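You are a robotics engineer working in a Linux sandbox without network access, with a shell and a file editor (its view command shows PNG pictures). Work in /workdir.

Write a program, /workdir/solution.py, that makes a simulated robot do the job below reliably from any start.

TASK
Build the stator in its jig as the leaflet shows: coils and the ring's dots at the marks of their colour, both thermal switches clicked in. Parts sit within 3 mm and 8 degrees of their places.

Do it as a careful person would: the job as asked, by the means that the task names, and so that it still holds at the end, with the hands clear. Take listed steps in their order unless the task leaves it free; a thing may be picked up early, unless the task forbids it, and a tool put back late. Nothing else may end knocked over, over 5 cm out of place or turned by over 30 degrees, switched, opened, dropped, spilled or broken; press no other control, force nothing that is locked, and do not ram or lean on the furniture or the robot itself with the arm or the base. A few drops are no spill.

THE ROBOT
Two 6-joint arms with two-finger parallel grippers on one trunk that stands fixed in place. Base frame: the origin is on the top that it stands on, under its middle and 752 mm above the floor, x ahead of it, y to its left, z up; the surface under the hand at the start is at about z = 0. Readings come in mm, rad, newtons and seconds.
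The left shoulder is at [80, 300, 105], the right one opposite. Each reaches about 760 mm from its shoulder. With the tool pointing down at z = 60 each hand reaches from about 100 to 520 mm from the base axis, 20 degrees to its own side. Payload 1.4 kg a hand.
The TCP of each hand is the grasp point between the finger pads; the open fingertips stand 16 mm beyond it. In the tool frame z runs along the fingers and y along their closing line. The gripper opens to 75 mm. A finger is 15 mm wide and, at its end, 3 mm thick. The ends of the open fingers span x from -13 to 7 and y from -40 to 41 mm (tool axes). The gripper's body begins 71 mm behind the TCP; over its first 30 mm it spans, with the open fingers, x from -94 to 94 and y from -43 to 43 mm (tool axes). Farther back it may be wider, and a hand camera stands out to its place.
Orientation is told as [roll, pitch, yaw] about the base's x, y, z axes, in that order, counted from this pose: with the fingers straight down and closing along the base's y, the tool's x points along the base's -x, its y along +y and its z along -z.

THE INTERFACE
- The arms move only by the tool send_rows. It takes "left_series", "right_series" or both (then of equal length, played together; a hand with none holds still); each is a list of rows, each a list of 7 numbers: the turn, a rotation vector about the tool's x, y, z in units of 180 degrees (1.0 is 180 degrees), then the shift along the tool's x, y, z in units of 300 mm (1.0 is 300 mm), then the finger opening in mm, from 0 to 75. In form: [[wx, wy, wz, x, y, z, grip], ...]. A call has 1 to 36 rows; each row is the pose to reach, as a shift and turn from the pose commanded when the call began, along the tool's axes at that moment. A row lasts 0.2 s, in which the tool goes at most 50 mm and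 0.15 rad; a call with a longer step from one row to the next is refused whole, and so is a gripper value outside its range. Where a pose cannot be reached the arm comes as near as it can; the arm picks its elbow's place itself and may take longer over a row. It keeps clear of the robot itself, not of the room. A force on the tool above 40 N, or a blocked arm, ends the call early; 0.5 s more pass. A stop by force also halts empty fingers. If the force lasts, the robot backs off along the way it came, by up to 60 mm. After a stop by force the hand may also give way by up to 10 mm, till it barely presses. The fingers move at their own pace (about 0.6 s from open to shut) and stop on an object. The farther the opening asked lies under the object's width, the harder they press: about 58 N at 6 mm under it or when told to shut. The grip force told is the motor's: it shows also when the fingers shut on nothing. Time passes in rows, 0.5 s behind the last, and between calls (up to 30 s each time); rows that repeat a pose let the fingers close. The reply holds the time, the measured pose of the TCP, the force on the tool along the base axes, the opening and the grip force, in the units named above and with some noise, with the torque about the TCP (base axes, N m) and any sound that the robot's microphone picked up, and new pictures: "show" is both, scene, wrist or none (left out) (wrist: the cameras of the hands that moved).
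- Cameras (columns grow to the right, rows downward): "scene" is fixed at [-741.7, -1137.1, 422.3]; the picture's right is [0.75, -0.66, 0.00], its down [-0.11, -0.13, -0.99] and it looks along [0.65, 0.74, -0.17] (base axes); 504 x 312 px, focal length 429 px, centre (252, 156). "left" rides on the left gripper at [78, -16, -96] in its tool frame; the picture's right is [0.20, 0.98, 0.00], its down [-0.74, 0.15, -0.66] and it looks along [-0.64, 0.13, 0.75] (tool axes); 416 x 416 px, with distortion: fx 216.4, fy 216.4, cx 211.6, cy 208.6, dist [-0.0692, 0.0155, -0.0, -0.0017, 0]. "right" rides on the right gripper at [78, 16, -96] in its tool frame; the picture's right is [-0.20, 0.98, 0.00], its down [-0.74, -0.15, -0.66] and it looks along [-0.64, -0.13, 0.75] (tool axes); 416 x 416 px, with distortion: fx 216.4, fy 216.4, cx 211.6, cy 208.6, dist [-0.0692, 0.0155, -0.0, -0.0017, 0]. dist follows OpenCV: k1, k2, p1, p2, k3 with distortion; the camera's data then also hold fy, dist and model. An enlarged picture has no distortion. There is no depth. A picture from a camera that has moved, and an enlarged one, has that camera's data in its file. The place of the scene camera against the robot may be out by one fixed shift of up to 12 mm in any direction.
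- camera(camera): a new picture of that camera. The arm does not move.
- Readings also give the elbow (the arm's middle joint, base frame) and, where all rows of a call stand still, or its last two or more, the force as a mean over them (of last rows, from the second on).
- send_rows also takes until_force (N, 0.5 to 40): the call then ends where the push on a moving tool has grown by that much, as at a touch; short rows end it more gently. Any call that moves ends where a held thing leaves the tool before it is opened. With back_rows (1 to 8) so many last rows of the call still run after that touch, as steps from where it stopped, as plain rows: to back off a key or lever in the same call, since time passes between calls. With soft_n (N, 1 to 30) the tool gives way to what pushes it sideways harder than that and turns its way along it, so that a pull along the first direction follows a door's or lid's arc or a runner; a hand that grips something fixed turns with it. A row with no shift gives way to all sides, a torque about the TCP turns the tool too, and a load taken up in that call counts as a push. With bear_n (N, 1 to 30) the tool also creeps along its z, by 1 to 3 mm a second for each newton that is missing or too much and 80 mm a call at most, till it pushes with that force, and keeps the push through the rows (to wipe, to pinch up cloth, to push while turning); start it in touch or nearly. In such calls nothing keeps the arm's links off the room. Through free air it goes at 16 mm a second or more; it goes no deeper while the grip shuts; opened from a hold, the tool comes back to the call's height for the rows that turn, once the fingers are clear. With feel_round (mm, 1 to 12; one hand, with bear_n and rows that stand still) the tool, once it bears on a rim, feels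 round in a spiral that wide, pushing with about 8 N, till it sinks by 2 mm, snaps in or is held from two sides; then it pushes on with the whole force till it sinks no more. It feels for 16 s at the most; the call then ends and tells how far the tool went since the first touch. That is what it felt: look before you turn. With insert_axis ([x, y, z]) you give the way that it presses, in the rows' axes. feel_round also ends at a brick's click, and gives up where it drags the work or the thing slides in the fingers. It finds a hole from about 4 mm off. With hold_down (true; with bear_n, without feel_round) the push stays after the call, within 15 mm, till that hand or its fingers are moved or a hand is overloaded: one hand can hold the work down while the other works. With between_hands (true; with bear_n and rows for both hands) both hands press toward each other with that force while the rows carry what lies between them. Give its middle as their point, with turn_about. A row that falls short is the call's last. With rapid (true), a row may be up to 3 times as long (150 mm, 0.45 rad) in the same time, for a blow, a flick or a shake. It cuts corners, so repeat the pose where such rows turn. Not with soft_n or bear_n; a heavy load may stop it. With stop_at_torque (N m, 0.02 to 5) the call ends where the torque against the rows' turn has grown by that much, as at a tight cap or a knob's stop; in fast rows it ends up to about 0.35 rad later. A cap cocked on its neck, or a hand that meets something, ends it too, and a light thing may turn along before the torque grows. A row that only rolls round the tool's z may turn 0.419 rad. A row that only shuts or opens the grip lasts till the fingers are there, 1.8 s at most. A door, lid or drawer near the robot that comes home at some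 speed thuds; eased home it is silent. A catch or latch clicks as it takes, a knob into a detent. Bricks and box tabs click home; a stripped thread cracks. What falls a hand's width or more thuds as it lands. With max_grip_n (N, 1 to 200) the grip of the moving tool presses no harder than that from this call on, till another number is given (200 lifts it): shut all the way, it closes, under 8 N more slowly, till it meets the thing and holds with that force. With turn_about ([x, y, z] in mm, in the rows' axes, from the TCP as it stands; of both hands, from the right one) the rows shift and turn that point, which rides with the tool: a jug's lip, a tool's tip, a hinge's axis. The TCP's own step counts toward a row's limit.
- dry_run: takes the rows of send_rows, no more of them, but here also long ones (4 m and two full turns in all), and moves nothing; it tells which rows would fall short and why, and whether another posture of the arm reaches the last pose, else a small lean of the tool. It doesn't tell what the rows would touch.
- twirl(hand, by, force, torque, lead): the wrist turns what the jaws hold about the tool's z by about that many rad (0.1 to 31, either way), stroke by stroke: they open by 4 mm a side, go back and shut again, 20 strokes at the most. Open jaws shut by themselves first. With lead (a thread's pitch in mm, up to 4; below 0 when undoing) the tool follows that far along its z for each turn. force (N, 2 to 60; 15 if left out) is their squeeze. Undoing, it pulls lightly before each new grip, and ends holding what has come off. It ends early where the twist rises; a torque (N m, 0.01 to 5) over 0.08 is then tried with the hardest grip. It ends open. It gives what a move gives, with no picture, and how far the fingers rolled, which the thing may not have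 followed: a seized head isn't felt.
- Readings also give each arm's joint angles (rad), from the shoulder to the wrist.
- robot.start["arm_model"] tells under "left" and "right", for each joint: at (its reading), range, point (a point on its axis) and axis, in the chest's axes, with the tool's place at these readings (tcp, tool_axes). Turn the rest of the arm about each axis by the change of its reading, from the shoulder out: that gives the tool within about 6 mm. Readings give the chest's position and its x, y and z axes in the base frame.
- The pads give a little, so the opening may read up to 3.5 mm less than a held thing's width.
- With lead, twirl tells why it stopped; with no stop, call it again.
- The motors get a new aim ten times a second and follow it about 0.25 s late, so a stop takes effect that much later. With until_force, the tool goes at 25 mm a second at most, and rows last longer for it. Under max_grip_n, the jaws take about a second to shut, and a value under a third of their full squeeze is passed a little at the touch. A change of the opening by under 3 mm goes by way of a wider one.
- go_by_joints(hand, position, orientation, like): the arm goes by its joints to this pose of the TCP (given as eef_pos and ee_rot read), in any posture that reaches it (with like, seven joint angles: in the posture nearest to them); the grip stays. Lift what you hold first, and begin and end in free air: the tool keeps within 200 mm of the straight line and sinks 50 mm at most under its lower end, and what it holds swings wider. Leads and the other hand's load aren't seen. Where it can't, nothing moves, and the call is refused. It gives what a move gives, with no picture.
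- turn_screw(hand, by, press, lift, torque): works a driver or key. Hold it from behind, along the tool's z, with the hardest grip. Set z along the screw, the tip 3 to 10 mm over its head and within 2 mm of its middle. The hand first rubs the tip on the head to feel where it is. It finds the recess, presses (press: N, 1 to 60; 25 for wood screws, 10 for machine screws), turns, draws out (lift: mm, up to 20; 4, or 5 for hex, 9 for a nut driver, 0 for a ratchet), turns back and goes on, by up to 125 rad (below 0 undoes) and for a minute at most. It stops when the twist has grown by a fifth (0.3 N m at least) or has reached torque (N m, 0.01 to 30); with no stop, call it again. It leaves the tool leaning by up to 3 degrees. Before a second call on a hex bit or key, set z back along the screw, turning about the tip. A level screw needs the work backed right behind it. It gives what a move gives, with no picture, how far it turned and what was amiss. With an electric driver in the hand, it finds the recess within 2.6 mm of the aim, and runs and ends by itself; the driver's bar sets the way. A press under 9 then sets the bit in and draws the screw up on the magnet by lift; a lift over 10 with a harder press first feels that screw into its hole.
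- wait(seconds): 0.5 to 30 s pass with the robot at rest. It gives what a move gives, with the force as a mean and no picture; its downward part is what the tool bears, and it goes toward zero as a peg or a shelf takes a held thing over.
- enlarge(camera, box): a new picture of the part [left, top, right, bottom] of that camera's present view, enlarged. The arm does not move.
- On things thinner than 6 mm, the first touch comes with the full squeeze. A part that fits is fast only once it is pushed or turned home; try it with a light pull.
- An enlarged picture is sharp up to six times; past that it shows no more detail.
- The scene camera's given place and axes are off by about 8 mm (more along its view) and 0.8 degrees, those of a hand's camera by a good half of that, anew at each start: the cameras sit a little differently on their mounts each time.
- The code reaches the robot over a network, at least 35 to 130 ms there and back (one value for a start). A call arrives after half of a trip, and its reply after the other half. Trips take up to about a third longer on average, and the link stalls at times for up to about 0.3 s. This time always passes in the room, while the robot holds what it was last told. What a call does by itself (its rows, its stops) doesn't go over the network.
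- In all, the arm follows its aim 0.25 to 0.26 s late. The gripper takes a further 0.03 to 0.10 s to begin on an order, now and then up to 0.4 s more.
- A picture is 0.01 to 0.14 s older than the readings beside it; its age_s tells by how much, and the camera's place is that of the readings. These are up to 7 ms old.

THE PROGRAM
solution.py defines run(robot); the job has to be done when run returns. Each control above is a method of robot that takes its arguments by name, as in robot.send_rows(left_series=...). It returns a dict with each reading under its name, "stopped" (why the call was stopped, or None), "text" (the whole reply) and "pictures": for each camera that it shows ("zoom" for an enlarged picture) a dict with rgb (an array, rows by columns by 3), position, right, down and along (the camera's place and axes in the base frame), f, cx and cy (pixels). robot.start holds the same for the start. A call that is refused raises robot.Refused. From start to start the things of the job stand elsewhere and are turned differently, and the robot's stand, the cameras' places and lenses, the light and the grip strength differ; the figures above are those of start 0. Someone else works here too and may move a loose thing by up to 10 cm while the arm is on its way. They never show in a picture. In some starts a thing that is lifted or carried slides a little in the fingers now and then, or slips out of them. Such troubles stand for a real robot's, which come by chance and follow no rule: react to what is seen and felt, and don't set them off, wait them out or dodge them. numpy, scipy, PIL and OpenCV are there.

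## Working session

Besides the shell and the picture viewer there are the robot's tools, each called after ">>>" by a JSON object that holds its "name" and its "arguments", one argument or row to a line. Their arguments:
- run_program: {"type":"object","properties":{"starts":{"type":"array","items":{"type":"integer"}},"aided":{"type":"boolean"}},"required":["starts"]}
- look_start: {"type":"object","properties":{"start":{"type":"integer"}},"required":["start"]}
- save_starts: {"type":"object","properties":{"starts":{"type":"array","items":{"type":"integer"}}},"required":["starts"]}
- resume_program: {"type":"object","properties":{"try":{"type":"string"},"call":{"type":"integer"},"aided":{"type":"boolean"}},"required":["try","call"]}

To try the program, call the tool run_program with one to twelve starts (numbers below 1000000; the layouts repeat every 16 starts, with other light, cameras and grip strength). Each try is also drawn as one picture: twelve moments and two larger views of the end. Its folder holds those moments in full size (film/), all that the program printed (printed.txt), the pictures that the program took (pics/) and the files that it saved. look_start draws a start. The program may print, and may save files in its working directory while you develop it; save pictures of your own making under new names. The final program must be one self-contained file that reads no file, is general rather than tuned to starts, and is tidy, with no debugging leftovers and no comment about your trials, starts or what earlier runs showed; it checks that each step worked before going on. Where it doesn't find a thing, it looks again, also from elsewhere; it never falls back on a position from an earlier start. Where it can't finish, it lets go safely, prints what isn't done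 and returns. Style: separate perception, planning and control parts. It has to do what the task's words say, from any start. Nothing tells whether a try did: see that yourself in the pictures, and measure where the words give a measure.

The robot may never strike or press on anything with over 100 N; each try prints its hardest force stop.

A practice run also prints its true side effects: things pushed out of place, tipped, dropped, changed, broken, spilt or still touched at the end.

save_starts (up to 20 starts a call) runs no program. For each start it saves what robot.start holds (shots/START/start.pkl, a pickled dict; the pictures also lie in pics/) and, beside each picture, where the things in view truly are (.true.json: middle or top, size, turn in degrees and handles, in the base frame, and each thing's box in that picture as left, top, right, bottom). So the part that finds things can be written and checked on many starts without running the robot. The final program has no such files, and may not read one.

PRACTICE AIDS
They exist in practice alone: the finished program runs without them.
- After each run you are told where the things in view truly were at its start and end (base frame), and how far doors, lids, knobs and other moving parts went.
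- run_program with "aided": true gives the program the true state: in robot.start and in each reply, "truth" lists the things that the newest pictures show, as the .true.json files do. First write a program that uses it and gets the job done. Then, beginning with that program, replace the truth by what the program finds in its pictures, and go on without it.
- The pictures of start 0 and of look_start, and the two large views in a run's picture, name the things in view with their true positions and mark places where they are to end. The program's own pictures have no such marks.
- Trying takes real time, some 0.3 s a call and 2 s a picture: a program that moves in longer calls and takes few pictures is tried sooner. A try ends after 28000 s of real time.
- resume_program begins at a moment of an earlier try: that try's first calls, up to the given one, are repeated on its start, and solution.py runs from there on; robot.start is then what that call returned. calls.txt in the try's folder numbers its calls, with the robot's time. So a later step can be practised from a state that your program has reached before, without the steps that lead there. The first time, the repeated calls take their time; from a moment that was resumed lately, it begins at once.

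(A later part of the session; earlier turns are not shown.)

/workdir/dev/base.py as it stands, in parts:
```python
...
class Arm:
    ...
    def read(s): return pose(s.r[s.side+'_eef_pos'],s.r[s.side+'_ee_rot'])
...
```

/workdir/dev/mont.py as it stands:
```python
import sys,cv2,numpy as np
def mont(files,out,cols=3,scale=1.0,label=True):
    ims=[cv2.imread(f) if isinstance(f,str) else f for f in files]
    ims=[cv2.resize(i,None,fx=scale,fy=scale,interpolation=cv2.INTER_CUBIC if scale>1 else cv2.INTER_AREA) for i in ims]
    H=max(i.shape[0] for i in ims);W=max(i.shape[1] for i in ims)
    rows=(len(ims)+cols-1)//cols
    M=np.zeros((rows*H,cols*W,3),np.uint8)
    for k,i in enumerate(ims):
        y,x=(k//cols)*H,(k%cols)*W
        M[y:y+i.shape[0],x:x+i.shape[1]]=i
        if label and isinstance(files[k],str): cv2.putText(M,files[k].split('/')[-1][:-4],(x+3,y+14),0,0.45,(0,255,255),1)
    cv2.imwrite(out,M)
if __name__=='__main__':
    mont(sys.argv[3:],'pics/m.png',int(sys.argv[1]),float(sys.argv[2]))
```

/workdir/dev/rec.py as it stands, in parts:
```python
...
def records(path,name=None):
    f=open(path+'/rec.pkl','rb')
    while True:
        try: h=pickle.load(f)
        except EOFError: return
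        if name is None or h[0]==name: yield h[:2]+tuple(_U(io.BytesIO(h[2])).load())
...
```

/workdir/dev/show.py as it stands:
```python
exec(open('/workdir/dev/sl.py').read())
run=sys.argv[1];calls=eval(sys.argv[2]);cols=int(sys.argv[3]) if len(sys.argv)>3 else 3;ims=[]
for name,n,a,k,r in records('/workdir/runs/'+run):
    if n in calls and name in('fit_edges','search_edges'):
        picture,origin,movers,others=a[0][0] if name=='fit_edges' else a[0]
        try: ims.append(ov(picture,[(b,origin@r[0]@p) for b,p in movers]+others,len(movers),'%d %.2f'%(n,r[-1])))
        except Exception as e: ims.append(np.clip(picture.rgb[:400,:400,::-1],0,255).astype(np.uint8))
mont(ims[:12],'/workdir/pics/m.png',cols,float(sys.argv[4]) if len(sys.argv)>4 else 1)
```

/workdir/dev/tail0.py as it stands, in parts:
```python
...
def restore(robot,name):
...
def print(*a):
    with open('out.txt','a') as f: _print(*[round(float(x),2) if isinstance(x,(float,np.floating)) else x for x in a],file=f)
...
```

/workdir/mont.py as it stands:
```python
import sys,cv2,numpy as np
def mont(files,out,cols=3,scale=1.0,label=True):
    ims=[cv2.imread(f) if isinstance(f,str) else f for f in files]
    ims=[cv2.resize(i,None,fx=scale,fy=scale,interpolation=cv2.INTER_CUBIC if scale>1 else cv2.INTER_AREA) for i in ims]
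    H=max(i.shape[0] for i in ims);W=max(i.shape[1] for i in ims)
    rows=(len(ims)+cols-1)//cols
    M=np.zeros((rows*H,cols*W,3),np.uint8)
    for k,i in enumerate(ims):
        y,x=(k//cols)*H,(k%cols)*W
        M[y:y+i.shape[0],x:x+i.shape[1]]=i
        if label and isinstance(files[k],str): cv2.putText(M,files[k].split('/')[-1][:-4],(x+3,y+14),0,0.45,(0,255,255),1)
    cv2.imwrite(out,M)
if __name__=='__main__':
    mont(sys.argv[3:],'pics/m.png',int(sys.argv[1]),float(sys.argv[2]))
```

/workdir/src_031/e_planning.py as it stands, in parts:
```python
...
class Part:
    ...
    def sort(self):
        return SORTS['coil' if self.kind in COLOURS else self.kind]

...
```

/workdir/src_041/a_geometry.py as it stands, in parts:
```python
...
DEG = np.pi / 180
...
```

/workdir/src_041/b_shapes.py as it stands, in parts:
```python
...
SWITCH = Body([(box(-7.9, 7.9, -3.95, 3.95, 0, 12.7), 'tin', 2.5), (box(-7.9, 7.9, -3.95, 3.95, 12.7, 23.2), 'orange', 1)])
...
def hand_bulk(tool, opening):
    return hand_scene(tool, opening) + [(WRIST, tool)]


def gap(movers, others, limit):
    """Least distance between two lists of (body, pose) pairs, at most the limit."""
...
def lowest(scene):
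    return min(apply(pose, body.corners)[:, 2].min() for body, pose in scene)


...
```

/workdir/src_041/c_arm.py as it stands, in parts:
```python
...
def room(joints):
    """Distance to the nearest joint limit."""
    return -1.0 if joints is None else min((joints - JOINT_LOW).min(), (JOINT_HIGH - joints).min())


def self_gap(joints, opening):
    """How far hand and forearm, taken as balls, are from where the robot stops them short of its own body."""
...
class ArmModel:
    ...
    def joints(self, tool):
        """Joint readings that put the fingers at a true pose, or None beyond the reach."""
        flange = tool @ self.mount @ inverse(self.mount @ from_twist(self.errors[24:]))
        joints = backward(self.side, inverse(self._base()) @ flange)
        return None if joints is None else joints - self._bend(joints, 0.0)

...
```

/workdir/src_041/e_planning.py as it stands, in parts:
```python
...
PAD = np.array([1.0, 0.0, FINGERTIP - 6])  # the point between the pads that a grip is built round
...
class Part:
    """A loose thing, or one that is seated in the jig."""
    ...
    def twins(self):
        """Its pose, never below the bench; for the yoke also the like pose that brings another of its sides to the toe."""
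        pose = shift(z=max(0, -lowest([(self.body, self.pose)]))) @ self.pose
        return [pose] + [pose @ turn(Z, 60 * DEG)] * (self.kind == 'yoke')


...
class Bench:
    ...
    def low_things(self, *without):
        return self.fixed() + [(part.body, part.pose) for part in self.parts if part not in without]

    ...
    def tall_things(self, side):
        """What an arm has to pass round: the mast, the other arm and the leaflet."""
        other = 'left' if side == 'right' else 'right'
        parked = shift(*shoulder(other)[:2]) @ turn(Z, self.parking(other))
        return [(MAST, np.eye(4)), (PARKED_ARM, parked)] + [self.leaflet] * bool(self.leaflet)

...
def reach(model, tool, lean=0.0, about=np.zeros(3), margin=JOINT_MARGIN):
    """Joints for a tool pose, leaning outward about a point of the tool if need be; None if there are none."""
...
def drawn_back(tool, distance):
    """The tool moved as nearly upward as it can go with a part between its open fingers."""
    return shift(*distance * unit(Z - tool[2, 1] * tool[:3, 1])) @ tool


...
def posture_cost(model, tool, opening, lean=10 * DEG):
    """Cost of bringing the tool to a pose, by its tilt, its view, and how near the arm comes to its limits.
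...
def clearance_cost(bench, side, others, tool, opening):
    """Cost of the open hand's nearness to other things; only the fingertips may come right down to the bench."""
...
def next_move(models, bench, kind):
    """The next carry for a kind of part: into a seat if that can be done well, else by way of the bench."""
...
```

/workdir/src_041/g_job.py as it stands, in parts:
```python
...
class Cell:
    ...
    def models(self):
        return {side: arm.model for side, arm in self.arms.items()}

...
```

View /workdir/pics/m.png

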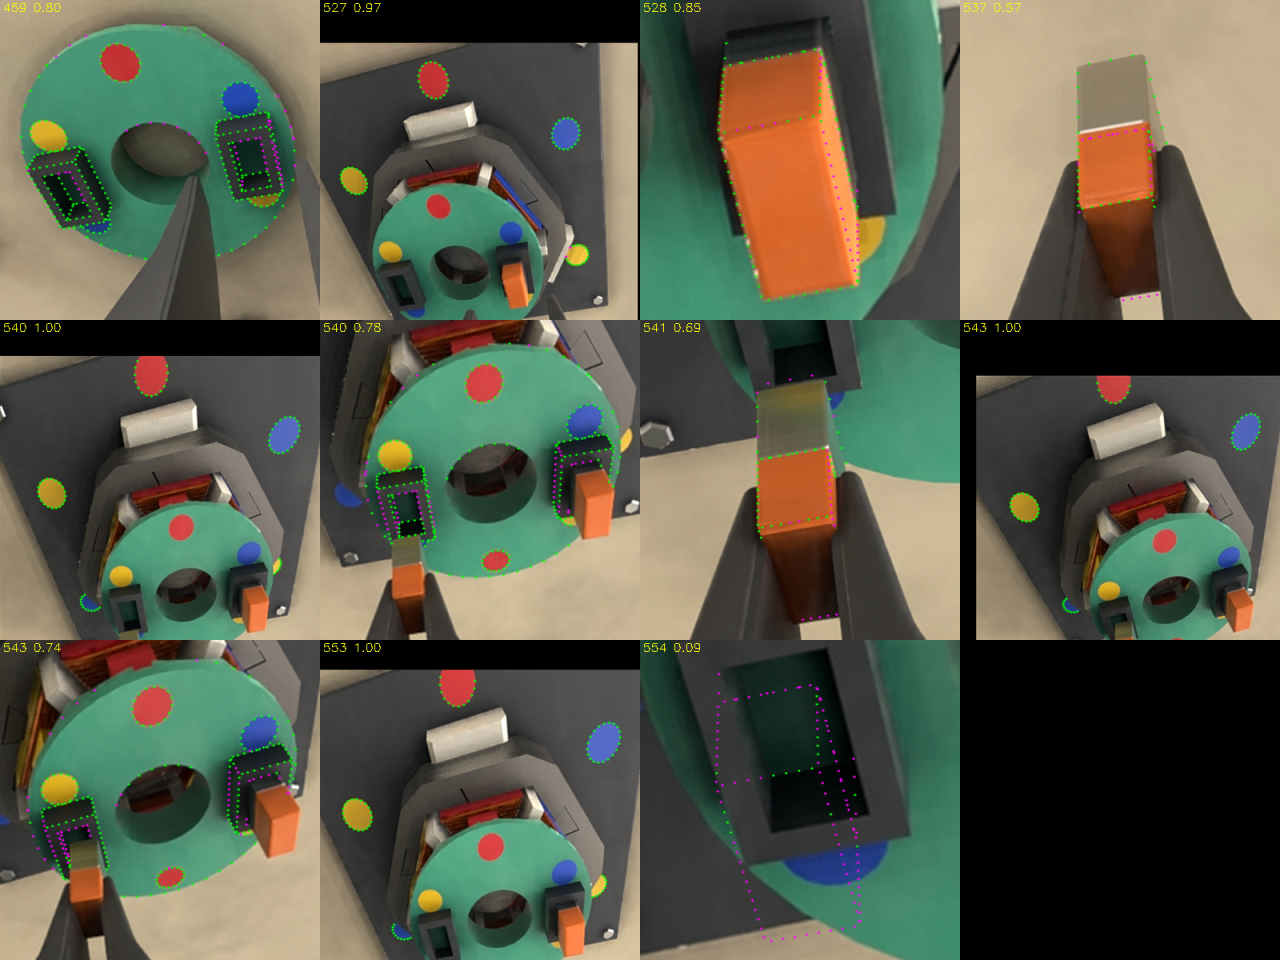

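```bash
cd /workdir && sed -n '455,468p' runs/042_start8/calls.txt; python3 dev/show.py 042_start8 "[457,459,461,467,469,471,474]" 4 0.8; cat > /tmp/t.py <<'E'
exec(open('/workdir/dev/sl.py').read())
cell=restore(None,'/workdir/runs/042_start8/state573.pkl');b=cell.bench
for name,n,a,k,r in records('/workdir/runs/042_start8','locate_anyhow'):
    if n==585: pose=r[0]
p=Part('switch',SWITCH,pose);b.parts.append(p);print(p.centre,pose,b.leaflet[1],b.leaflet[0].corners)
for side,m in cell.models.items():
  for g in p.sort.grips:
    tool=p.twins[0]@g.tool;tilt=np.arccos(-tool[2,2])/DEG
    if tilt>75: continue
    j=m.joints(tool);j2=reach(m,drawn_back(tool,30),10*DEG,PAD)
    if j is None or room(j)<-0.15: continue
    hand=hand_bulk(tool,g.width+10)
    print(side,g.width,g.is_sideways,tool[:3,2],'room %.2f'%room(j),'self %.0f'%self_gap(j,g.width+10),None if j2 is None else round(self_gap(j2,g.width+10)),'cost %.1f %.1f'%(posture_cost(m,tool,g.width+10),clearance_cost(b,side,b.low_things(p),tool,g.width+10)),'low %.1f tall %.1f lowest %.1f'%(gap(hand,b.low_things(p),20),gap(hand,b.tall_things(side),30),lowest(hand)))
t=time.time();print(next_move(cell.models,b,'switch'),time.time()-t)
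E
python3 /tmp/t.py
```

```text
455 1061.4 s enlarge
456 1066.1 s send_rows
457 1066.2 s enlarge
458 1071.6 s send_rows
459 1071.7 s enlarge
460 1077.3 s send_rows
461 1077.4 s enlarge
462 1079.3 s send_rows
463 1080.8 s send_rows
464 1086.4 s send_rows
465 1087.8 s send_rows
466 1092.3 s send_rows
467 1093.7 s send_rows
468 1093.7 s enlarge
[441.64 -74.89   3.84] [[  0.02  -0.     1.   430.04]
 [ -1.    -0.     0.02 -75.07]
 [  0.    -1.    -0.     3.84]
 [  0.     0.     0.     1.  ]] [[  0.99   0.13   0.   521.5 ]
 [ -0.13   0.99   0.   -68.66]
 [  0.     0.     1.     0.  ]
 [  0.     0.     0.     1.  ]] [[   0.   -223.01    0.  ]
 [   0.    214.01    0.  ]
 [  96.   -223.01  268.  ]
 [  96.    214.01  268.  ]
 [ 193.   -223.01    0.  ]
 [ 193.    214.01    0.  ]]
left 15.8 True [ 0.5   0.01 -0.87] room 0.67 self 204 204 cost 1.7 inf low -23.9 tall 30.0 lowest 0.7
left 15.8 True [ 0.57  0.01 -0.82] room 0.83 self 207 211 cost 2.1 inf low -26.1 tall 30.0 lowest 0.7
left 15.8 True [ 0.64  0.01 -0.77] room 0.95 self 202 205 cost 2.6 inf low -25.9 tall 30.0 lowest 0.7
left 15.8 True [ 0.71  0.01 -0.71] room 0.91 self 198 200 cost 3.1 inf low -25.8 tall 30.0 lowest 0.7
left 15.8 True [ 0.57  0.01 -0.82] room -0.14 self 188 None cost inf inf low -28.7 tall 30.0 lowest 0.8
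left 15.8 True [ 0.64  0.01 -0.77] room -0.15 self 182 None cost inf inf low -34.5 tall 30.0 lowest -3.1
right 15.8 True [-0. -0. -1.] room 0.22 self 146 125 cost 0.8 inf low 14.8 tall -5.7 lowest 0.7
right 15.8 True [ 0.26  0.   -0.97] room 0.66 self 212 202 cost 0.7 inf low -7.4 tall 20.4 lowest 0.7
right 15.8 True [ 0.5   0.01 -0.87] room 1.05 self 225 222 cost 1.6 inf low -23.9 tall 30.0 lowest 0.7
right 15.8 True [ 0.57  0.01 -0.82] room 1.19 self 226 225 cost 2.1 inf low -26.1 tall 30.0 lowest 0.7
right 15.8 True [ 0.64  0.01 -0.77] room 1.10 self 220 225 cost 2.6 inf low -25.9 tall 30.0 lowest 0.7
right 15.8 True [ 0.71  0.01 -0.71] room 1.01 self 214 221 cost 3.1 inf low -25.8 tall 30.0 lowest 0.7
None 22.39272117614746
```

View /workdir/pics/m.png

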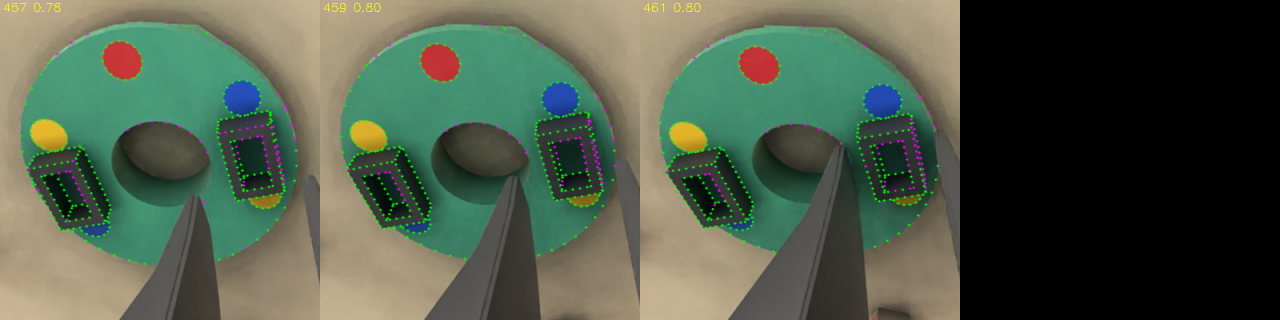

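```bash
cd /workdir && for r in runs/04[0-2]_start* runs/03[7-9]_start*; do echo "--- $r"; awk '/^== switch/{f=1;print substr($0,1,60)} /^# /{f=0} f && /offset|snap|^switch/' $r/out.txt | sed 's/  offset //' | awk '{l=$0; if(l!=p) print l; p=l}' | sed 's/\] \[.*\] \[/] [/' | tr -s ' ' | tr '\n' ';' | sed 's/==/\n==/g'; echo; done 2>/dev/null | cut -c1-900
```

```text
--- runs/040_start1

== switch right 0.73 True 0 [ 250.03 -339.08 9.49] [ 0.02;True [-0.71 0.71 13.13] [0.7, 0.1, -1.8];True [-0.37 -3.14 11.09] [-0.2, -0.6, -0.8];True [-2.4 -2.48 11.95] [0.4, 1.1, -0.1];False [-4.23 -0.7 6.79] [-0.1, 0.7, 0.8];True [-3.45 -1.64 7.01] [-0.1, 0.7, 0.8];False [-2.83 -0.38 6.76] [-0.8, 0.5, 4.0];False [-2.11 0.81 6.79] [0.8, 0.7, 3.4];False [1.93 1.62 2.91] [0.0, -0.1, -0.1];TEXT 561 ['heard: snap'] ['heard'];False [-2.72 0.25 -1.73] [-1.7, -1.8, 17.0];False [-3.21 -0.05 -2.27] [-0.6, -1.3, 22.6];False [-2.99 0.58 -2.96] [-0.4, -1.8, 25.4];
== switch right 4.73 True 0 [ 133.79 -249.79 5.16] [-0. ;True [ 0.29 1.42 29.67] [0.2, 0.1, -0.3];True [-1.13 -0.02 11.42] [-1.6, -1.8, -1.5];True [-2.04 -0.19 10.8 ] [-0.4, -0.2, -1.3];False [ 0.86 -0.9 5.33] [0.1, 1.5, 1.4];TEXT 606 ['heard: snap'] ['heard'];False [ 2.75 -0.72 -0.61] [-0.7, -1.3, 18.2];False [ 2.04 -1.24 -1.49] [-1.4, -1.2, 23.3];False [ 2.79 -0.31 -2.88] [-1.1, -2.0, 27.4];
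--- runs/040_start10

== switch right 1.62 True 0 [ 309.34 -240.71 9.81] [-0.17;True [-1.51 0.63 13.88] [-1.1, -0.9, -0.6];True [-2.66 -1.19 13.86] [0.3, 1.4, 1.3];False [-2.54 -3.04 6.55] [-2.6, -2.6, 0.7];True [-1.81 -1.58 6.73] [-2.6, -2.6, 0.7];False [-0.56 -0.64 5.52] [-0.5, -1.9, -0.2];False [ 0.85 0.19 -0.52] [2.1, 2.6, 4.5];TEXT 692 ['heard: snap'] ['heard'];False [-2.14 -2.04 -1.94] [-2.5, -3.8, 15.8];False [-1.52 -1.4 -2.83] [-1.1, -1.3, 22.2];False [-1.98 -2.41 -5.54] [-1.7, -3.8, 26.1];
== switch right 2.21 True 0 [ 270.01 -316.51 10.69] [-0.33;True [ 0.14 0.39 26.57] [0.2, -0.1, -0.3];True [-1.41 -1.2 10.8 ] [-0.8, -1.3, -0.5];False [-0.44 -0.35 7.51] [0.4, 1.0, 5.0];True [-1.12 -1.51 7.55] [0.4, 1.0, 5.0];False [-1.29 0.69 2.01] [2.1, -0.2, 0.9];TEXT 740 ['heard: snap'] ['heard'];False [-0.03 1.36 -2.08] [0.7, 0.2, 18.0];
--- runs/040_start14

--- runs/040_start9

--- runs/041_start11

--- runs/041_start12

--- runs/041_start14

--- runs/041_start6

== switch right 1.18 True 0 [ 354.18 -399.89 11.26] [-0.17;True [ 0.68 -0.66 15.86] [-0.9, 0.2, -0.7];True [-2.14 -1.16 11.1 ] [-0.2, 1.3, -0.4];False [-2.58 0.27 6.39] [-0.4, -0.7, 0.9];True [-1.46 0.26 6.71] [-0.4, -0.7, 0.9];False [-0.58 -0.13 -0.26] [-0.5, -0.7, 1.5];TEXT 489 ['heard: snap'] ['heard'];
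--- runs/041_start9

== switch right 0.96 True 0 [ 292.31 -430.31 12.31] [ 0. ;True [ 0.93 -1.06 15. ] [0.5, 1.4, 0.4];True [-2.61 -1.95 12.35] [-0.2, 0.4, -1.1];False [ 0.72 -0.03 5.91] [-0.6, -0.4, -0.1];TEXT 656 ['heard: snap'] ['heard'];
== switch right 1.25 True 0 [ 256.5 -487.63 12.22] [-0.17;True [ 0.89 -0.48 31.14] [0.3, 0.3, 0.9];True [ 0.11 -2.9 11.38] [0.8, 1.5, 0.3];True [-1.58 -2.01 11.48] [1.6, 1.2, 0.3];False [-3.47 -2.87 6.06] [-0.9, -0.7, 1.8];True [-1.77 -1.45 6.58] [-0.9, -0.7, 1.8];False [ 0.17 -0.58 -0.69] [-1.0, -0.8, 0.9];TEXT 683 ['heard: snap'] ['heard'];
--- runs/042_start14

== switch right 1.07 True 0 [ 390.88 -483.75 11.48] [-0. -;True [ 0.58 0.37 13.7 ] [1.2, 0.2, 0.6];True [-2.95 -1.78 11.91] [-0.9, 0.6, -0.4];False [2.4 0.14 2.94] [1.8, 2.1, 1.4];TEXT 485 ['heard: snap'] ['heard'];
== switch right 2.21 True 0 [ 476.1 -432.8 11.29] [-0.17;True [-0.39 1.16 30.31] [-0.4, 0.5, -0.3];True [-2.41 -2.35 8.48] [-0.5, -0.7, -0.8];False [-2.95 -1.86 6.78] [-2.7, -1.8, 1.6];True [-2.03 -1.74 6.84] [-2.7, -1.8, 1.6];False [-0.31 -0.91 5.84] [-0.7, 0.2, 5.4];TEXT 510 ['heard: snap'] ['heard'];False [ 2.61 0.75 -0.38] [1.4, 1.1, 2.9];
--- runs/042_start15

== switch right 1.84 True 0 [ 303.61 -121.14 12.03] [-0.17;True [-0.42 0.54 10.53] [-1.3, -2.7, -1.3];True [-1.99 -1.85 13.22] [-1.2, -1.8, -1.6];False [-1.5 1.24 5.78] [-0.2, -0.3, 1.4];TEXT 502 ['heard: snap'] ['heard'];
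== switch right 2.41 True 0 [ 181.33 -196. 11.66] [-0.34;True [ 0.24 0.44 27.81] [1.6, 0.4, 0.4];True [-3.29 -2.99 11.01] [2.1, 1.4, 0.7];False [-2.71 -4.21 6.46] [2.0, 1.8, 3.4];True [-2.43 -3.46 6.39] [2.0, 1.8, 3.4];False [-1.57 -1.99 5.84] [1.2, 1.2, 5.6];False [ 1.06 -0.31 0.66] [-0.5, -0.8, 0.2];TEXT 528 ['heard: snap'] ['heard'];
--- runs/042_start6

== switch right 1.18 True 0 [ 354.35 -400.97 11.31] [-0.17;True [ 2.21 -0.96 14.96] [-0.5, -0.1, -0.4];True [-2.31 -2.44 11.78] [2.2, 1.7, 0.1];False [-4.01 0.45 5.73] [0.6, 0.1, 0.9];False [-2.81 0.9 4.84] [-0.7, -1.2, 22.2];False [-2.93 0.92 4.96] [-0.7, -1.2, 22.2];True [-2.25 -0.67 6.78] [-0.7, -1.2, 22.2];False [-2.66 -0.97 8.28] [0.5, 0.7, 7.5];False [-1.5 -0.34 8.3 ] [0.3, -0.6, 6.1];False [-1.09 -0.33 8.31] [0.2, -1.3, 4.8];False [2.51 1.48 2.16] [-0.4, -0.4, 0.4];TEXT 518 ['heard: snap'] ['heard'];
== switch right 8.2 False 0 [ 128.89 -235.05 11.7 ] [ 0.17;
== switch right 1.37 True 0 [ 340. -180. 11.6] [-0.17 0;True [ 0.63 -0.76 28.7 ] [2.1, 1.3, 0.4];True [-0.94 -1.84 10.71] [0.9, 1.4, 0.1];False [-3.21 -0.05 3.13] [0.2, -0.2, 0.3];TEXT 559 ['heard: snap'] ['heard'];
--- runs/042_start7

== switch right 1.42 True 0 [ 234.78 -187.27 11.57] [-0.17;True [ 1.62 -0.61 14.35] [0.7, 0.4, -0.2];True [-3.98 -3.07 12.2 ] [-0.6, -1.3, -1.4];True [-1.68 -3.36 12.14] [0.6, 0.6, 0.4];False [-2.1 -1.79 7.25] [0.3, 1.4, 4.3];True [-2.94 -2.55 7.35] [0.3, 1.4, 4.3];False [-1.01 -0.44 7.05] [-0.6, -0.1, 5.9];False [0.03 0.87 7.15] [0.5, 0.5, 4.7];False [1.67 3.33 0.2 ] [0.4, -0.9, 2.9];TEXT 524 ['heard: snap'] ['heard'];
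== switch right 2.36 True 0 [ 126.94 -157. 11.05] [-0.34;True [ 0.19 -0.19 32. ] [-0.5, -0.9, -0.2];True [-0.28 -1.18 12.45] [-1.7, -1.4, 0.1];True [-1.82 -0.49 11.72] [0.0, 0.5, 0.1];False [-0.23 -1.11 6.45] [0.7, -0.2, 2.5];True [ 0.03 -1.36 6.53] [0.7, -0.2, 2.5];False [ 0.43 -0.99 1.16] [-3.0, -0.9, -0.5];TEXT 551 ['heard: snap'] ['heard'];
--- runs/042_start8

== switch right 0.82 True 0 [ 305.95 -251.12 11.56] [ 0. ;True [-1.16 1.03 13.02] [-0.3, 0.0, -1.0];True [-3.67 -0.94 10.51] [0.6, 0.6, 0.5];True [-1.85 1.04 10.28] [-0.3, 0.1, -0.4];False [-1.9 -1.29 6.91] [-0.3, 0.3, 3.1];True [-2.51 -0.66 6.88] [-0.3, 0.3, 3.1];False [1.23 0.48 1.79] [-1.3, -1.1, -0.6];TEXT 521 ['heard: snap'] ['heard'];
== switch right 1.29 True 0 [ 202.8 -314.52 11.1 ] [-0.17;True [-0.28 -0.47 28.54] [2.5, 2.0, 1.0];True [-0.48 -2.54 11.26] [-1.1, -0.9, -1.0];False [-0.64 -1.93 5.85] [0.3, -1.1, 2.1];False [-1.26 -3. 3.63] [-0.3, 0.4, 21.3];False [ 0.59 -3.73 1.35] [-1.6, -0.9, 24.4];False [ 1.51 -4.15 -2.74] [0.1, -1.1, 27.5];switch: it is not in its seat;switch: there is no way to carry it;switch: it is nowhere to be seen;
--- runs/037_start1

--- runs/037_start2

== switch right 1.51 True 0 [ 480.06 -226.05 8.24] [-0.17;True [ 1.4 -1.53 12.84] [0.5, -0.6, 0.1];True [-1.09 -2.07 11.28] [-0.2, 0.3, 0.4];False [-3.41 -0.12 5.63] [0.2, 0.4, 1.0];TEXT 502 ['heard: snap'] ['heard'];False [-2.81 2.55 -3.35] [-1.3, -1.2, 16.9];
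== switch right 3.98 True 0 [ 184.35 -302.07 8.03] [-0.33;True [-1.4 1.69 33.88] [-0.1, 0.0, 0.6];True [-3.33 -1.8 13.14] [0.7, 0.4, 1.1];False [-3. -1.36 7.17] [-0.7, -1.6, 2.9];True [-3.92 -1.19 7.47] [-0.7, -1.6, 2.9];False [-2.24 -1.5 6.94] [-1.2, -2.6, 5.2];False [-0.9 -1.02 6.89] [-0.9, -0.1, 5.0];False [ 3.14 -0.23 3.8 ] [0.3, 0.8, 1.3];TEXT 529 ['heard: snap'] ['heard'];False [ 0.3 -0.34 -1.73] [-1.1, -2.8, 17.0];False [ 1.42 -1.82 -4.15] [0.4, -2.6, 22.5];False [ 1.99 -2.54 -8.64] [-1.5, -3.4, 24.8];
--- runs/037_start3

== switch right 1.14 True 0 [ 307.24 -162.13 10.06] [-0.17;True [-0.64 2.38 12.84] [-0.2, -0.4, 0.2];True [-3.63 -1.99 11.49] [-0.5, 0.2, 0.0];False [-4.09 -2.17 7.08] [-0.4, 0.3, 2.3];True [-4.27 -1.47 7.16] [-0.4, 0.3, 2.3];False [-3.77 -1.68 6.5 ] [0.7, 0.6, 4.5];False [-3.17 -1.38 6.29] [-1.2, -1.2, 3.4];False [-0.68 -0.01 -0.3 ] [0.8, -0.7, 2.2];TEXT 615 ['heard: snap'] ['heard'];False [-2.45 1.53 -2.46] [-1.2, 0.2, 17.7];False [-2.92 2.18 -3.31] [-0.7, 0.9, 22.5];False [-4.4 2.97 -7.11] [-0.1, 1.7, 25.9];
== switch right 1.38 True 0 [ 271.45 -293.62 10.47] [-0.17;switch: it has left the fingers;
== switch right 1.51 True 0 [ 271.8 -294.96 11.41] [-0.23;True [ 1.26 -0.43 29.54] [-0.1, 0.6, -0.1];True [-2.58 -3.14 13.7 ] [0.7, -1.0, 1.0];False [-1.65 -0.73 7.93] [-0.7, 0.1, 3.7];True [-2.77 -2.12 8.61] [-0.7, 0.1, 3.7];False [-2.23 -1.57 8.42] [-0.7, -0.2, 2.6];False [-1.26 -0.99 8.55] [-1.8, -0.8, 3.4];False [1.73 0.66 2.39] [-2.7, -0.6, -0.6];TEXT 678 ['heard: snap'] ['heard'];False [-1.39 0.13 -0.34] [0.8, -1.6, 19.9];False [-1.37 -0.22 -1.4 ] [-0.6, -2.0, 22.3];False [-0.65 -1.63 -6.21] [-0.3, -2.2, 25.2];
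--- runs/037_start9

--- runs/038_start5

--- runs/039_start10

--- runs/039_start13

== switch right 1.34 True 0 [ 473.27 -344.42 10.36] [-0.18;True [-0.52 1.16 14.59] [0.0, -0.4, -0.2];True [-1.25 -2.61 11.67] [-0.4, -1.2, -0.9];False [-1.38 -0.54 7.48] [-0.1, 0.8, 5.0];True [-2.91 -1.27 7.66] [-0.1, 0.8, 5.0];False [-1.32 -1.15 7.45] [0.9, 1.4, 5.4];False [ 0.65 -0.9 7.4 ] [-0.2, -0.6, 1.1];False [ 4.09 -0.08 0.5 ] [-0.9, -0.4, 0.9];TEXT 551 ['heard: snap'] ['heard'];False [ 0.64 -1.15 -1.68] [0.3, 0.3, 19.5];False [ 0.77 -1.14 -2.58] [-1.8, -2.1, 21.3];False [ 1.38 -3. -5.88] [-1.1, -2.4, 25.0];
== switch right 8.71 False 0 [ 120.48 -253.84 6.14] [ 0.5;
== switch left 1.23 True 0 [180. 40. 11.75] [-0.17 0.;True [-0.53 1.07 29.05] [-1.6, 1.8, -0.9];True [-0.2 -1.67 10.08] [1.0, -0.5, 0.6];True [-2.26 -1.1 11.08] [0.1, -0.1, 0.2];False [0.17 0.14 5.85] [0.3, -0.4, 0.0];TEXT 617 ['heard: snap'] ['heard'];False [-1. 1.03 -2.17] [-1.8, 2.2, 16.7];
--- runs/039_start14

--- runs/039_start4

== switch right 0.76 True 0 [ 416.27 -296.82 6.37] [ 0. ;True [ 0.61 0.39 14.62] [0.2, -0.2, -0.3];True [-3.08 -1.57 10.97] [0.3, 0.7, 0.0];False [-0.53 -0.83 5.12] [-0.1, 0.1, 0.6];TEXT 684 ['heard: snap'] ['heard'];False [ 0.75 -1.24 -1.52] [0.4, -0.3, 18.9];
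== switch right 1.23 True 0 [ 457.59 -216.15 11.96] [-0. -;True [-0.19 0.76 29.64] [-0.7, -0.4, -1.1];True [-0.12 -0.63 10.93] [0.0, 0.1, 0.4];True [-3.02 -2.1 11.09] [0.2, 0.1, -0.4];False [-4.63 0.1 7.52] [0.7, 0.1, 3.8];True [-3.88 -0.4 7.56] [0.7, 0.1, 3.8];False [-3.73 -0.18 7.23] [-0.3, 0.8, 3.3];False [-2.59 0.45 7.32] [0.5, 0.0, 4.1];False [-0.92 1.34 6.56] [0.2, 0.2, 1.4];False [-0.09 1.12 0.62] [-1.3, -1.4, -0.1];TEXT 718 ['heard: snap'] ['heard'];False [-1.8 0.24 -1.58] [-1.0, -0.7, 17.7];
```

```bash
cd /workdir && grep -H -E "held thing left the tool|has left the fingers" runs/0[2-4]*/out.txt | grep -v TEXT | cut -c1-130; awk '/held thing left/{c++} c==1 && /^==|examine|^[a-z]+:|^#|width|down|touched/' runs/042_start7/out.txt | head -12 | cut -c1-200; cat dev/ed.py dev/do.py
```

```text
runs/031_start2/out.txt:red: stopped in row 8 (left hand): the held thing left the tool; the commanded pose is now the measured on
runs/031_start2/out.txt:red: it has left the fingers
runs/031_start3/out.txt:red: stopped in row 14 (left hand): the held thing left the tool; the commanded pose is now the measured o
runs/031_start3/out.txt:red: it has left the fingers
runs/031_start7/out.txt:yoke: stopped in row 8 (left hand): the held thing left the tool; the commanded pose is now the measured o
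runs/037_start1/out.txt:yellow: it has left the fingers
runs/037_start1/out.txt:wedge: stopped in row 15 (right hand): the held thing left the tool; the commanded pose is now the measure
runs/037_start1/out.txt:ring: stopped in row 8 (right hand): the held thing left the tool; the commanded pose is now the measured 
runs/037_start3/out.txt:switch: it has left the fingers
runs/037_start3/out.txt: visit stopped in row 1 (right hand): the held thing left the tool; the commanded pose is now the measured
runs/040_start10/out.txt:red: it has left the fingers
runs/040_start9/out.txt:yoke: stopped in row 8 (left hand): the held thing left the tool; the commanded pose is now the measured o
runs/040_start9/out.txt:yoke: stopped in row 13 (left hand): the held thing left the tool; the commanded pose is now the measured 
runs/042_start7/out.txt:blue: stopped in row 9 (left hand): the held thing left the tool; the commanded pose is now the measured o
import re
def sub(f,a,b):
    f='/workdir/src/'+f;s=open(f).read();assert s.count(a)==1,(f,s.count(a),a);open(f,'w').write(s.replace(a,b))
def redef(f,name,text,indent=''):
    """replace a def/class (at that indent) by text"""
    f='/workdir/src/'+f;s=open(f).read()
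    m=re.search(r'^%s(def|class) %s\b.*\n(?:(?:%s[ ].*)?\n)*'%(indent,name,indent),s,re.M);assert m,name
    old=m.group(0);tail='\n'*(len(old)-len(old.rstrip('\n')))
    open(f,'w').write(s[:m.start()]+(text.strip('\n')+tail if text else '')+s[m.end():])
def add(f,text):
    f='/workdir/src/'+f;s=open(f).read();open(f,'w').write(s.rstrip('\n')+'\n\n'+('' if text.lstrip('\n').startswith(' ') else '\n')+text.strip('\n')+'\n\n\n')
exec(open('/workdir/dev/ed.py').read())
redef('g_job.py','inspect','''
    def inspect(self, arm, part):
        """Corrects the pose of a loose part by one more view from nearby; tells whether it was there."""
        picture, origin = arm.look(part.centre, 2 * part.body.radius + 30), shift(*part.centre)
        view = picture, origin, [(part.body, inverse(origin) @ part.pose)], picture.hand + self.bench.low_things(part)
        if part.information is None:
            prior = certainty(.9, .9, .35, .0015, .0015, .014) if part.rests_level else certainty(.9, .9, .9, .01, .01, .014)
            motion, information, share = search_edges(view, NUDGES, prior, 0.001)
        else:
            motion, information, share = fit_edges([view], part.information, (2.5, 1.2, 0.8, 0.6))
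        print(' inspect', round(share, 2), tw(motion))  #dbg
        if share > 0.5:
            part.pose = origin @ motion @ inverse(origin) @ part.pose
            part.information = np.linalg.inv(np.linalg.inv(information) + np.linalg.inv(FROM_VIEW_TO_VIEW))
        return share > 0.5
''','    ')
sub('g_job.py',"PRESS = (","FROM_VIEW_TO_VIEW = certainty(.3, .3, .2, .001, .001, .002)  # how well the camera's steps are known\nPRESS = (")
sub('g_job.py','''                        checked.add(part)
                        if not''','''                        checked.add(part)
                        part.information = None
                        if not''')
sub('e_planning.py','''        self.tolls = {}  # added costs of the ways of holding it that have failed
''','''        self.tolls = {}  # added costs of the ways of holding it that have failed
        self.information = None  # how well the views of the present approach fix its pose
''')
sub('e_planning.py','''    @property
    def twins(self):
        """Its pose, and for the yoke also the like pose that brings another of its sides to the toe."""
        return [self.pose] + [self.pose @ turn(Z, 60 * DEG)] * (self.kind == 'yoke')
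''','''    @property
    def rests_level(self):
        return max(self.pose[2, :3] @ rest[2, :3] for rest, _ in self.sort.rests) > np.cos(2 * DEG)

    @property
    def twins(self):
        """Its pose, never below the bench; for the yoke also the like pose that brings another of its sides to the toe."""
        pose = shift(z=max(0, -lowest([(self.body, self.pose)]))) @ self.pose
        return [pose] + [pose @ turn(Z, 60 * DEG)] * (self.kind == 'yoke')
''')
sub('g_job.py','''        opening = grip.width + 11
''','''        opening, part.information = grip.width + 11, None
''')
sub('g_job.py','for tries_left in (2, 1, 0):','for tries_left in (3, 2, 1, 0):')
sub('g_job.py','''            aim += 0.6 * slip[:3]
            arm.go([arm.joints_for(tool_at(0) @ shift(*aim))], shake=1.3)''','''            aim += 0.3 * slip[:3]
            arm.go([arm.joints_for(tool_at(0) @ shift(*aim))])''')
sub('g_job.py','''                    pose, sureness = self.identify(arm, kind, place, heading(pose))
                if sureness > 0.47:
                    note(kind, pose)''','''                    pose, sureness = self.identify(arm, kind, place, heading(pose))
                    if sureness > 0.47:
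                        note(kind, pose)''')
sub('g_job.py','''                elif sureness > 0.2:
                    doubts.append((kind, point, pose, sureness))
        for kind, point, pose, sureness in doubts:''','''                elif sureness > 0.2:
                    doubts.append((kind, point, pose))
        for kind, point, pose in doubts:''')
sub('e_planning.py','''def side_grips(point, direction, width, depth, pitches):''','''def side_grips(point, direction, width, depth, pitches, cost=0.5):''')
sub('e_planning.py','width, 0.5, True))','width, cost, True))')
sub('e_planning.py','''                  + side_grips((0, 0, 54), 90, 24.2, 1.7, (58, 62) + RIGHTING + LEVEL) + side_grips((0, 0, 29), 90, 24.2, 1.7, (70, 90, 110))
''','''                  + side_grips((0, 0, 50), 90, 24.2, 6, (58, 62) + RIGHTING)
                  + side_grips((0, 0, 54), 90, 24.2, 1.7, RIGHTING + LEVEL, 2) + side_grips((0, 0, 29), 90, 24.2, 1.7, (70, 90, 110), 2)
''')
sub('e_planning.py','''grips=top_grips((0, 0, 21), (0, 180), 7.9)
''','''grips=top_grips((0, 0, 21), (0, 180), 7.9) + top_grips((0, 0, 21), (90, 270), 15.8, 3)
''')
sub('d_perception.py','''    return pose, share * np.clip(''','''    if bodies[0][0] is WEDGE:  # in the shade it looks like the bench, but its edges are crisp
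        share, agreement = share ** 2, agreement + 0.4
    return pose, share * np.clip(''')
sub('d_perception.py','''        return pose, sureness * (-3 < gap([(body, pose)], others, lowest([(body, pose)])) < 4)''','''        is_borne = -2.2 < gap([(body, pose)], others, lowest([(body, pose)]) + 1) < 4
        return pose, sureness * (is_borne and apart(apply(pose, body.centre), point) < 1.5 * span)''')
sub('g_job.py','''        pose, sureness = max([locate_anyhow(pictures, body, resting, most_tilt, point, span, bench.low_things())]
                             + [locate_over_seat(pictures, body, seat, sort.rim + 2, bench.low_things()) for seat in seats],''','''        others = bench.low_things() + bench.tall_things(arm.side)
        pose, sureness = max([locate_anyhow(pictures, body, resting, most_tilt, point, span, others)]
                             + [locate_over_seat(pictures, body, seat, sort.rim + 2, others) for seat in seats],''')
```

```bash
cd /workdir && cat dev/t8.py dev/t15.py; python3 dev/t8.py "{'042_start8':[579,585,591]}"
```

```text
exec(open('/workdir/dev/sl.py').read())
ims=[]
for run,calls in eval(sys.argv[1]).items():
  for name,n,a,k,r in records('/workdir/runs/'+run,'locate_anyhow'):
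    if n in calls:
        ps,body,others=a[0],a[1],a[-1]
        for p in ps:
            try: ims.append(ov(p,[(body,r[0])]+others+p.hand,1,'%d %.2f'%(n,r[1])))
            except Exception as e: ims.append(cv2.resize(np.clip(p.rgb[...,::-1]*1.2,0,255).astype(np.uint8),(400,400)))
            if r[0] is not None: print(n,np.array(colour_agreement(p,[(body,r[0])],others+p.hand)),fit_edges([(p,r[0],[(body,np.eye(4))],others+p.hand)],ANYHOW,(0.6,))[2])
mont(ims,'/workdir/pics/m.png',4,1)
exec(open('/workdir/dev/sl.py').read())
nm={id(YOKE):'yoke',id(WEDGE):'wedge',id(SWITCH):'switch',**{id(COILS[c]):'coil' for c in COILS}}
for run,calls in eval(sys.argv[1]).items():
  b=restore(None,sorted(glob.glob('/workdir/runs/'+run+'/state*.pkl'))[0]).bench
  for name,n,a,k,r in records('/workdir/runs/'+run,'locate_anyhow'):
    if calls is None or n in calls:
        a=list(a);t=time.time()
        if len(a)==6: a.insert(5,max(40,a[1].radius))
        if not any(o[0] is MAST for o in a[-1]): a[-1]=a[-1]+b.tall_things('right')[::2]
        p,s=locate_anyhow(*a);print(run,n,nm.get(id(a[1]),'ring'),'%.2f -> %.2f'%(r[1],s),p is not None and (apply(p,a[1].centre).round(1),p[2,:3],round(gap([(a[1],p)],a[-1],9),1)),'%.0fs'%(time.time()-t),flush=True)
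579 [0.66 0.93] 0.5695020746887967
579 [0.82 1.  ] 0.897979797979798
585 [0.68 0.97] 0.5447154471544715
585 [0.86 1.  ] 0.9090909090909091
591 [0.68 0.98] 0.35214211076280044
591 [-0.31  1.  ] 0.13131313131313133
```

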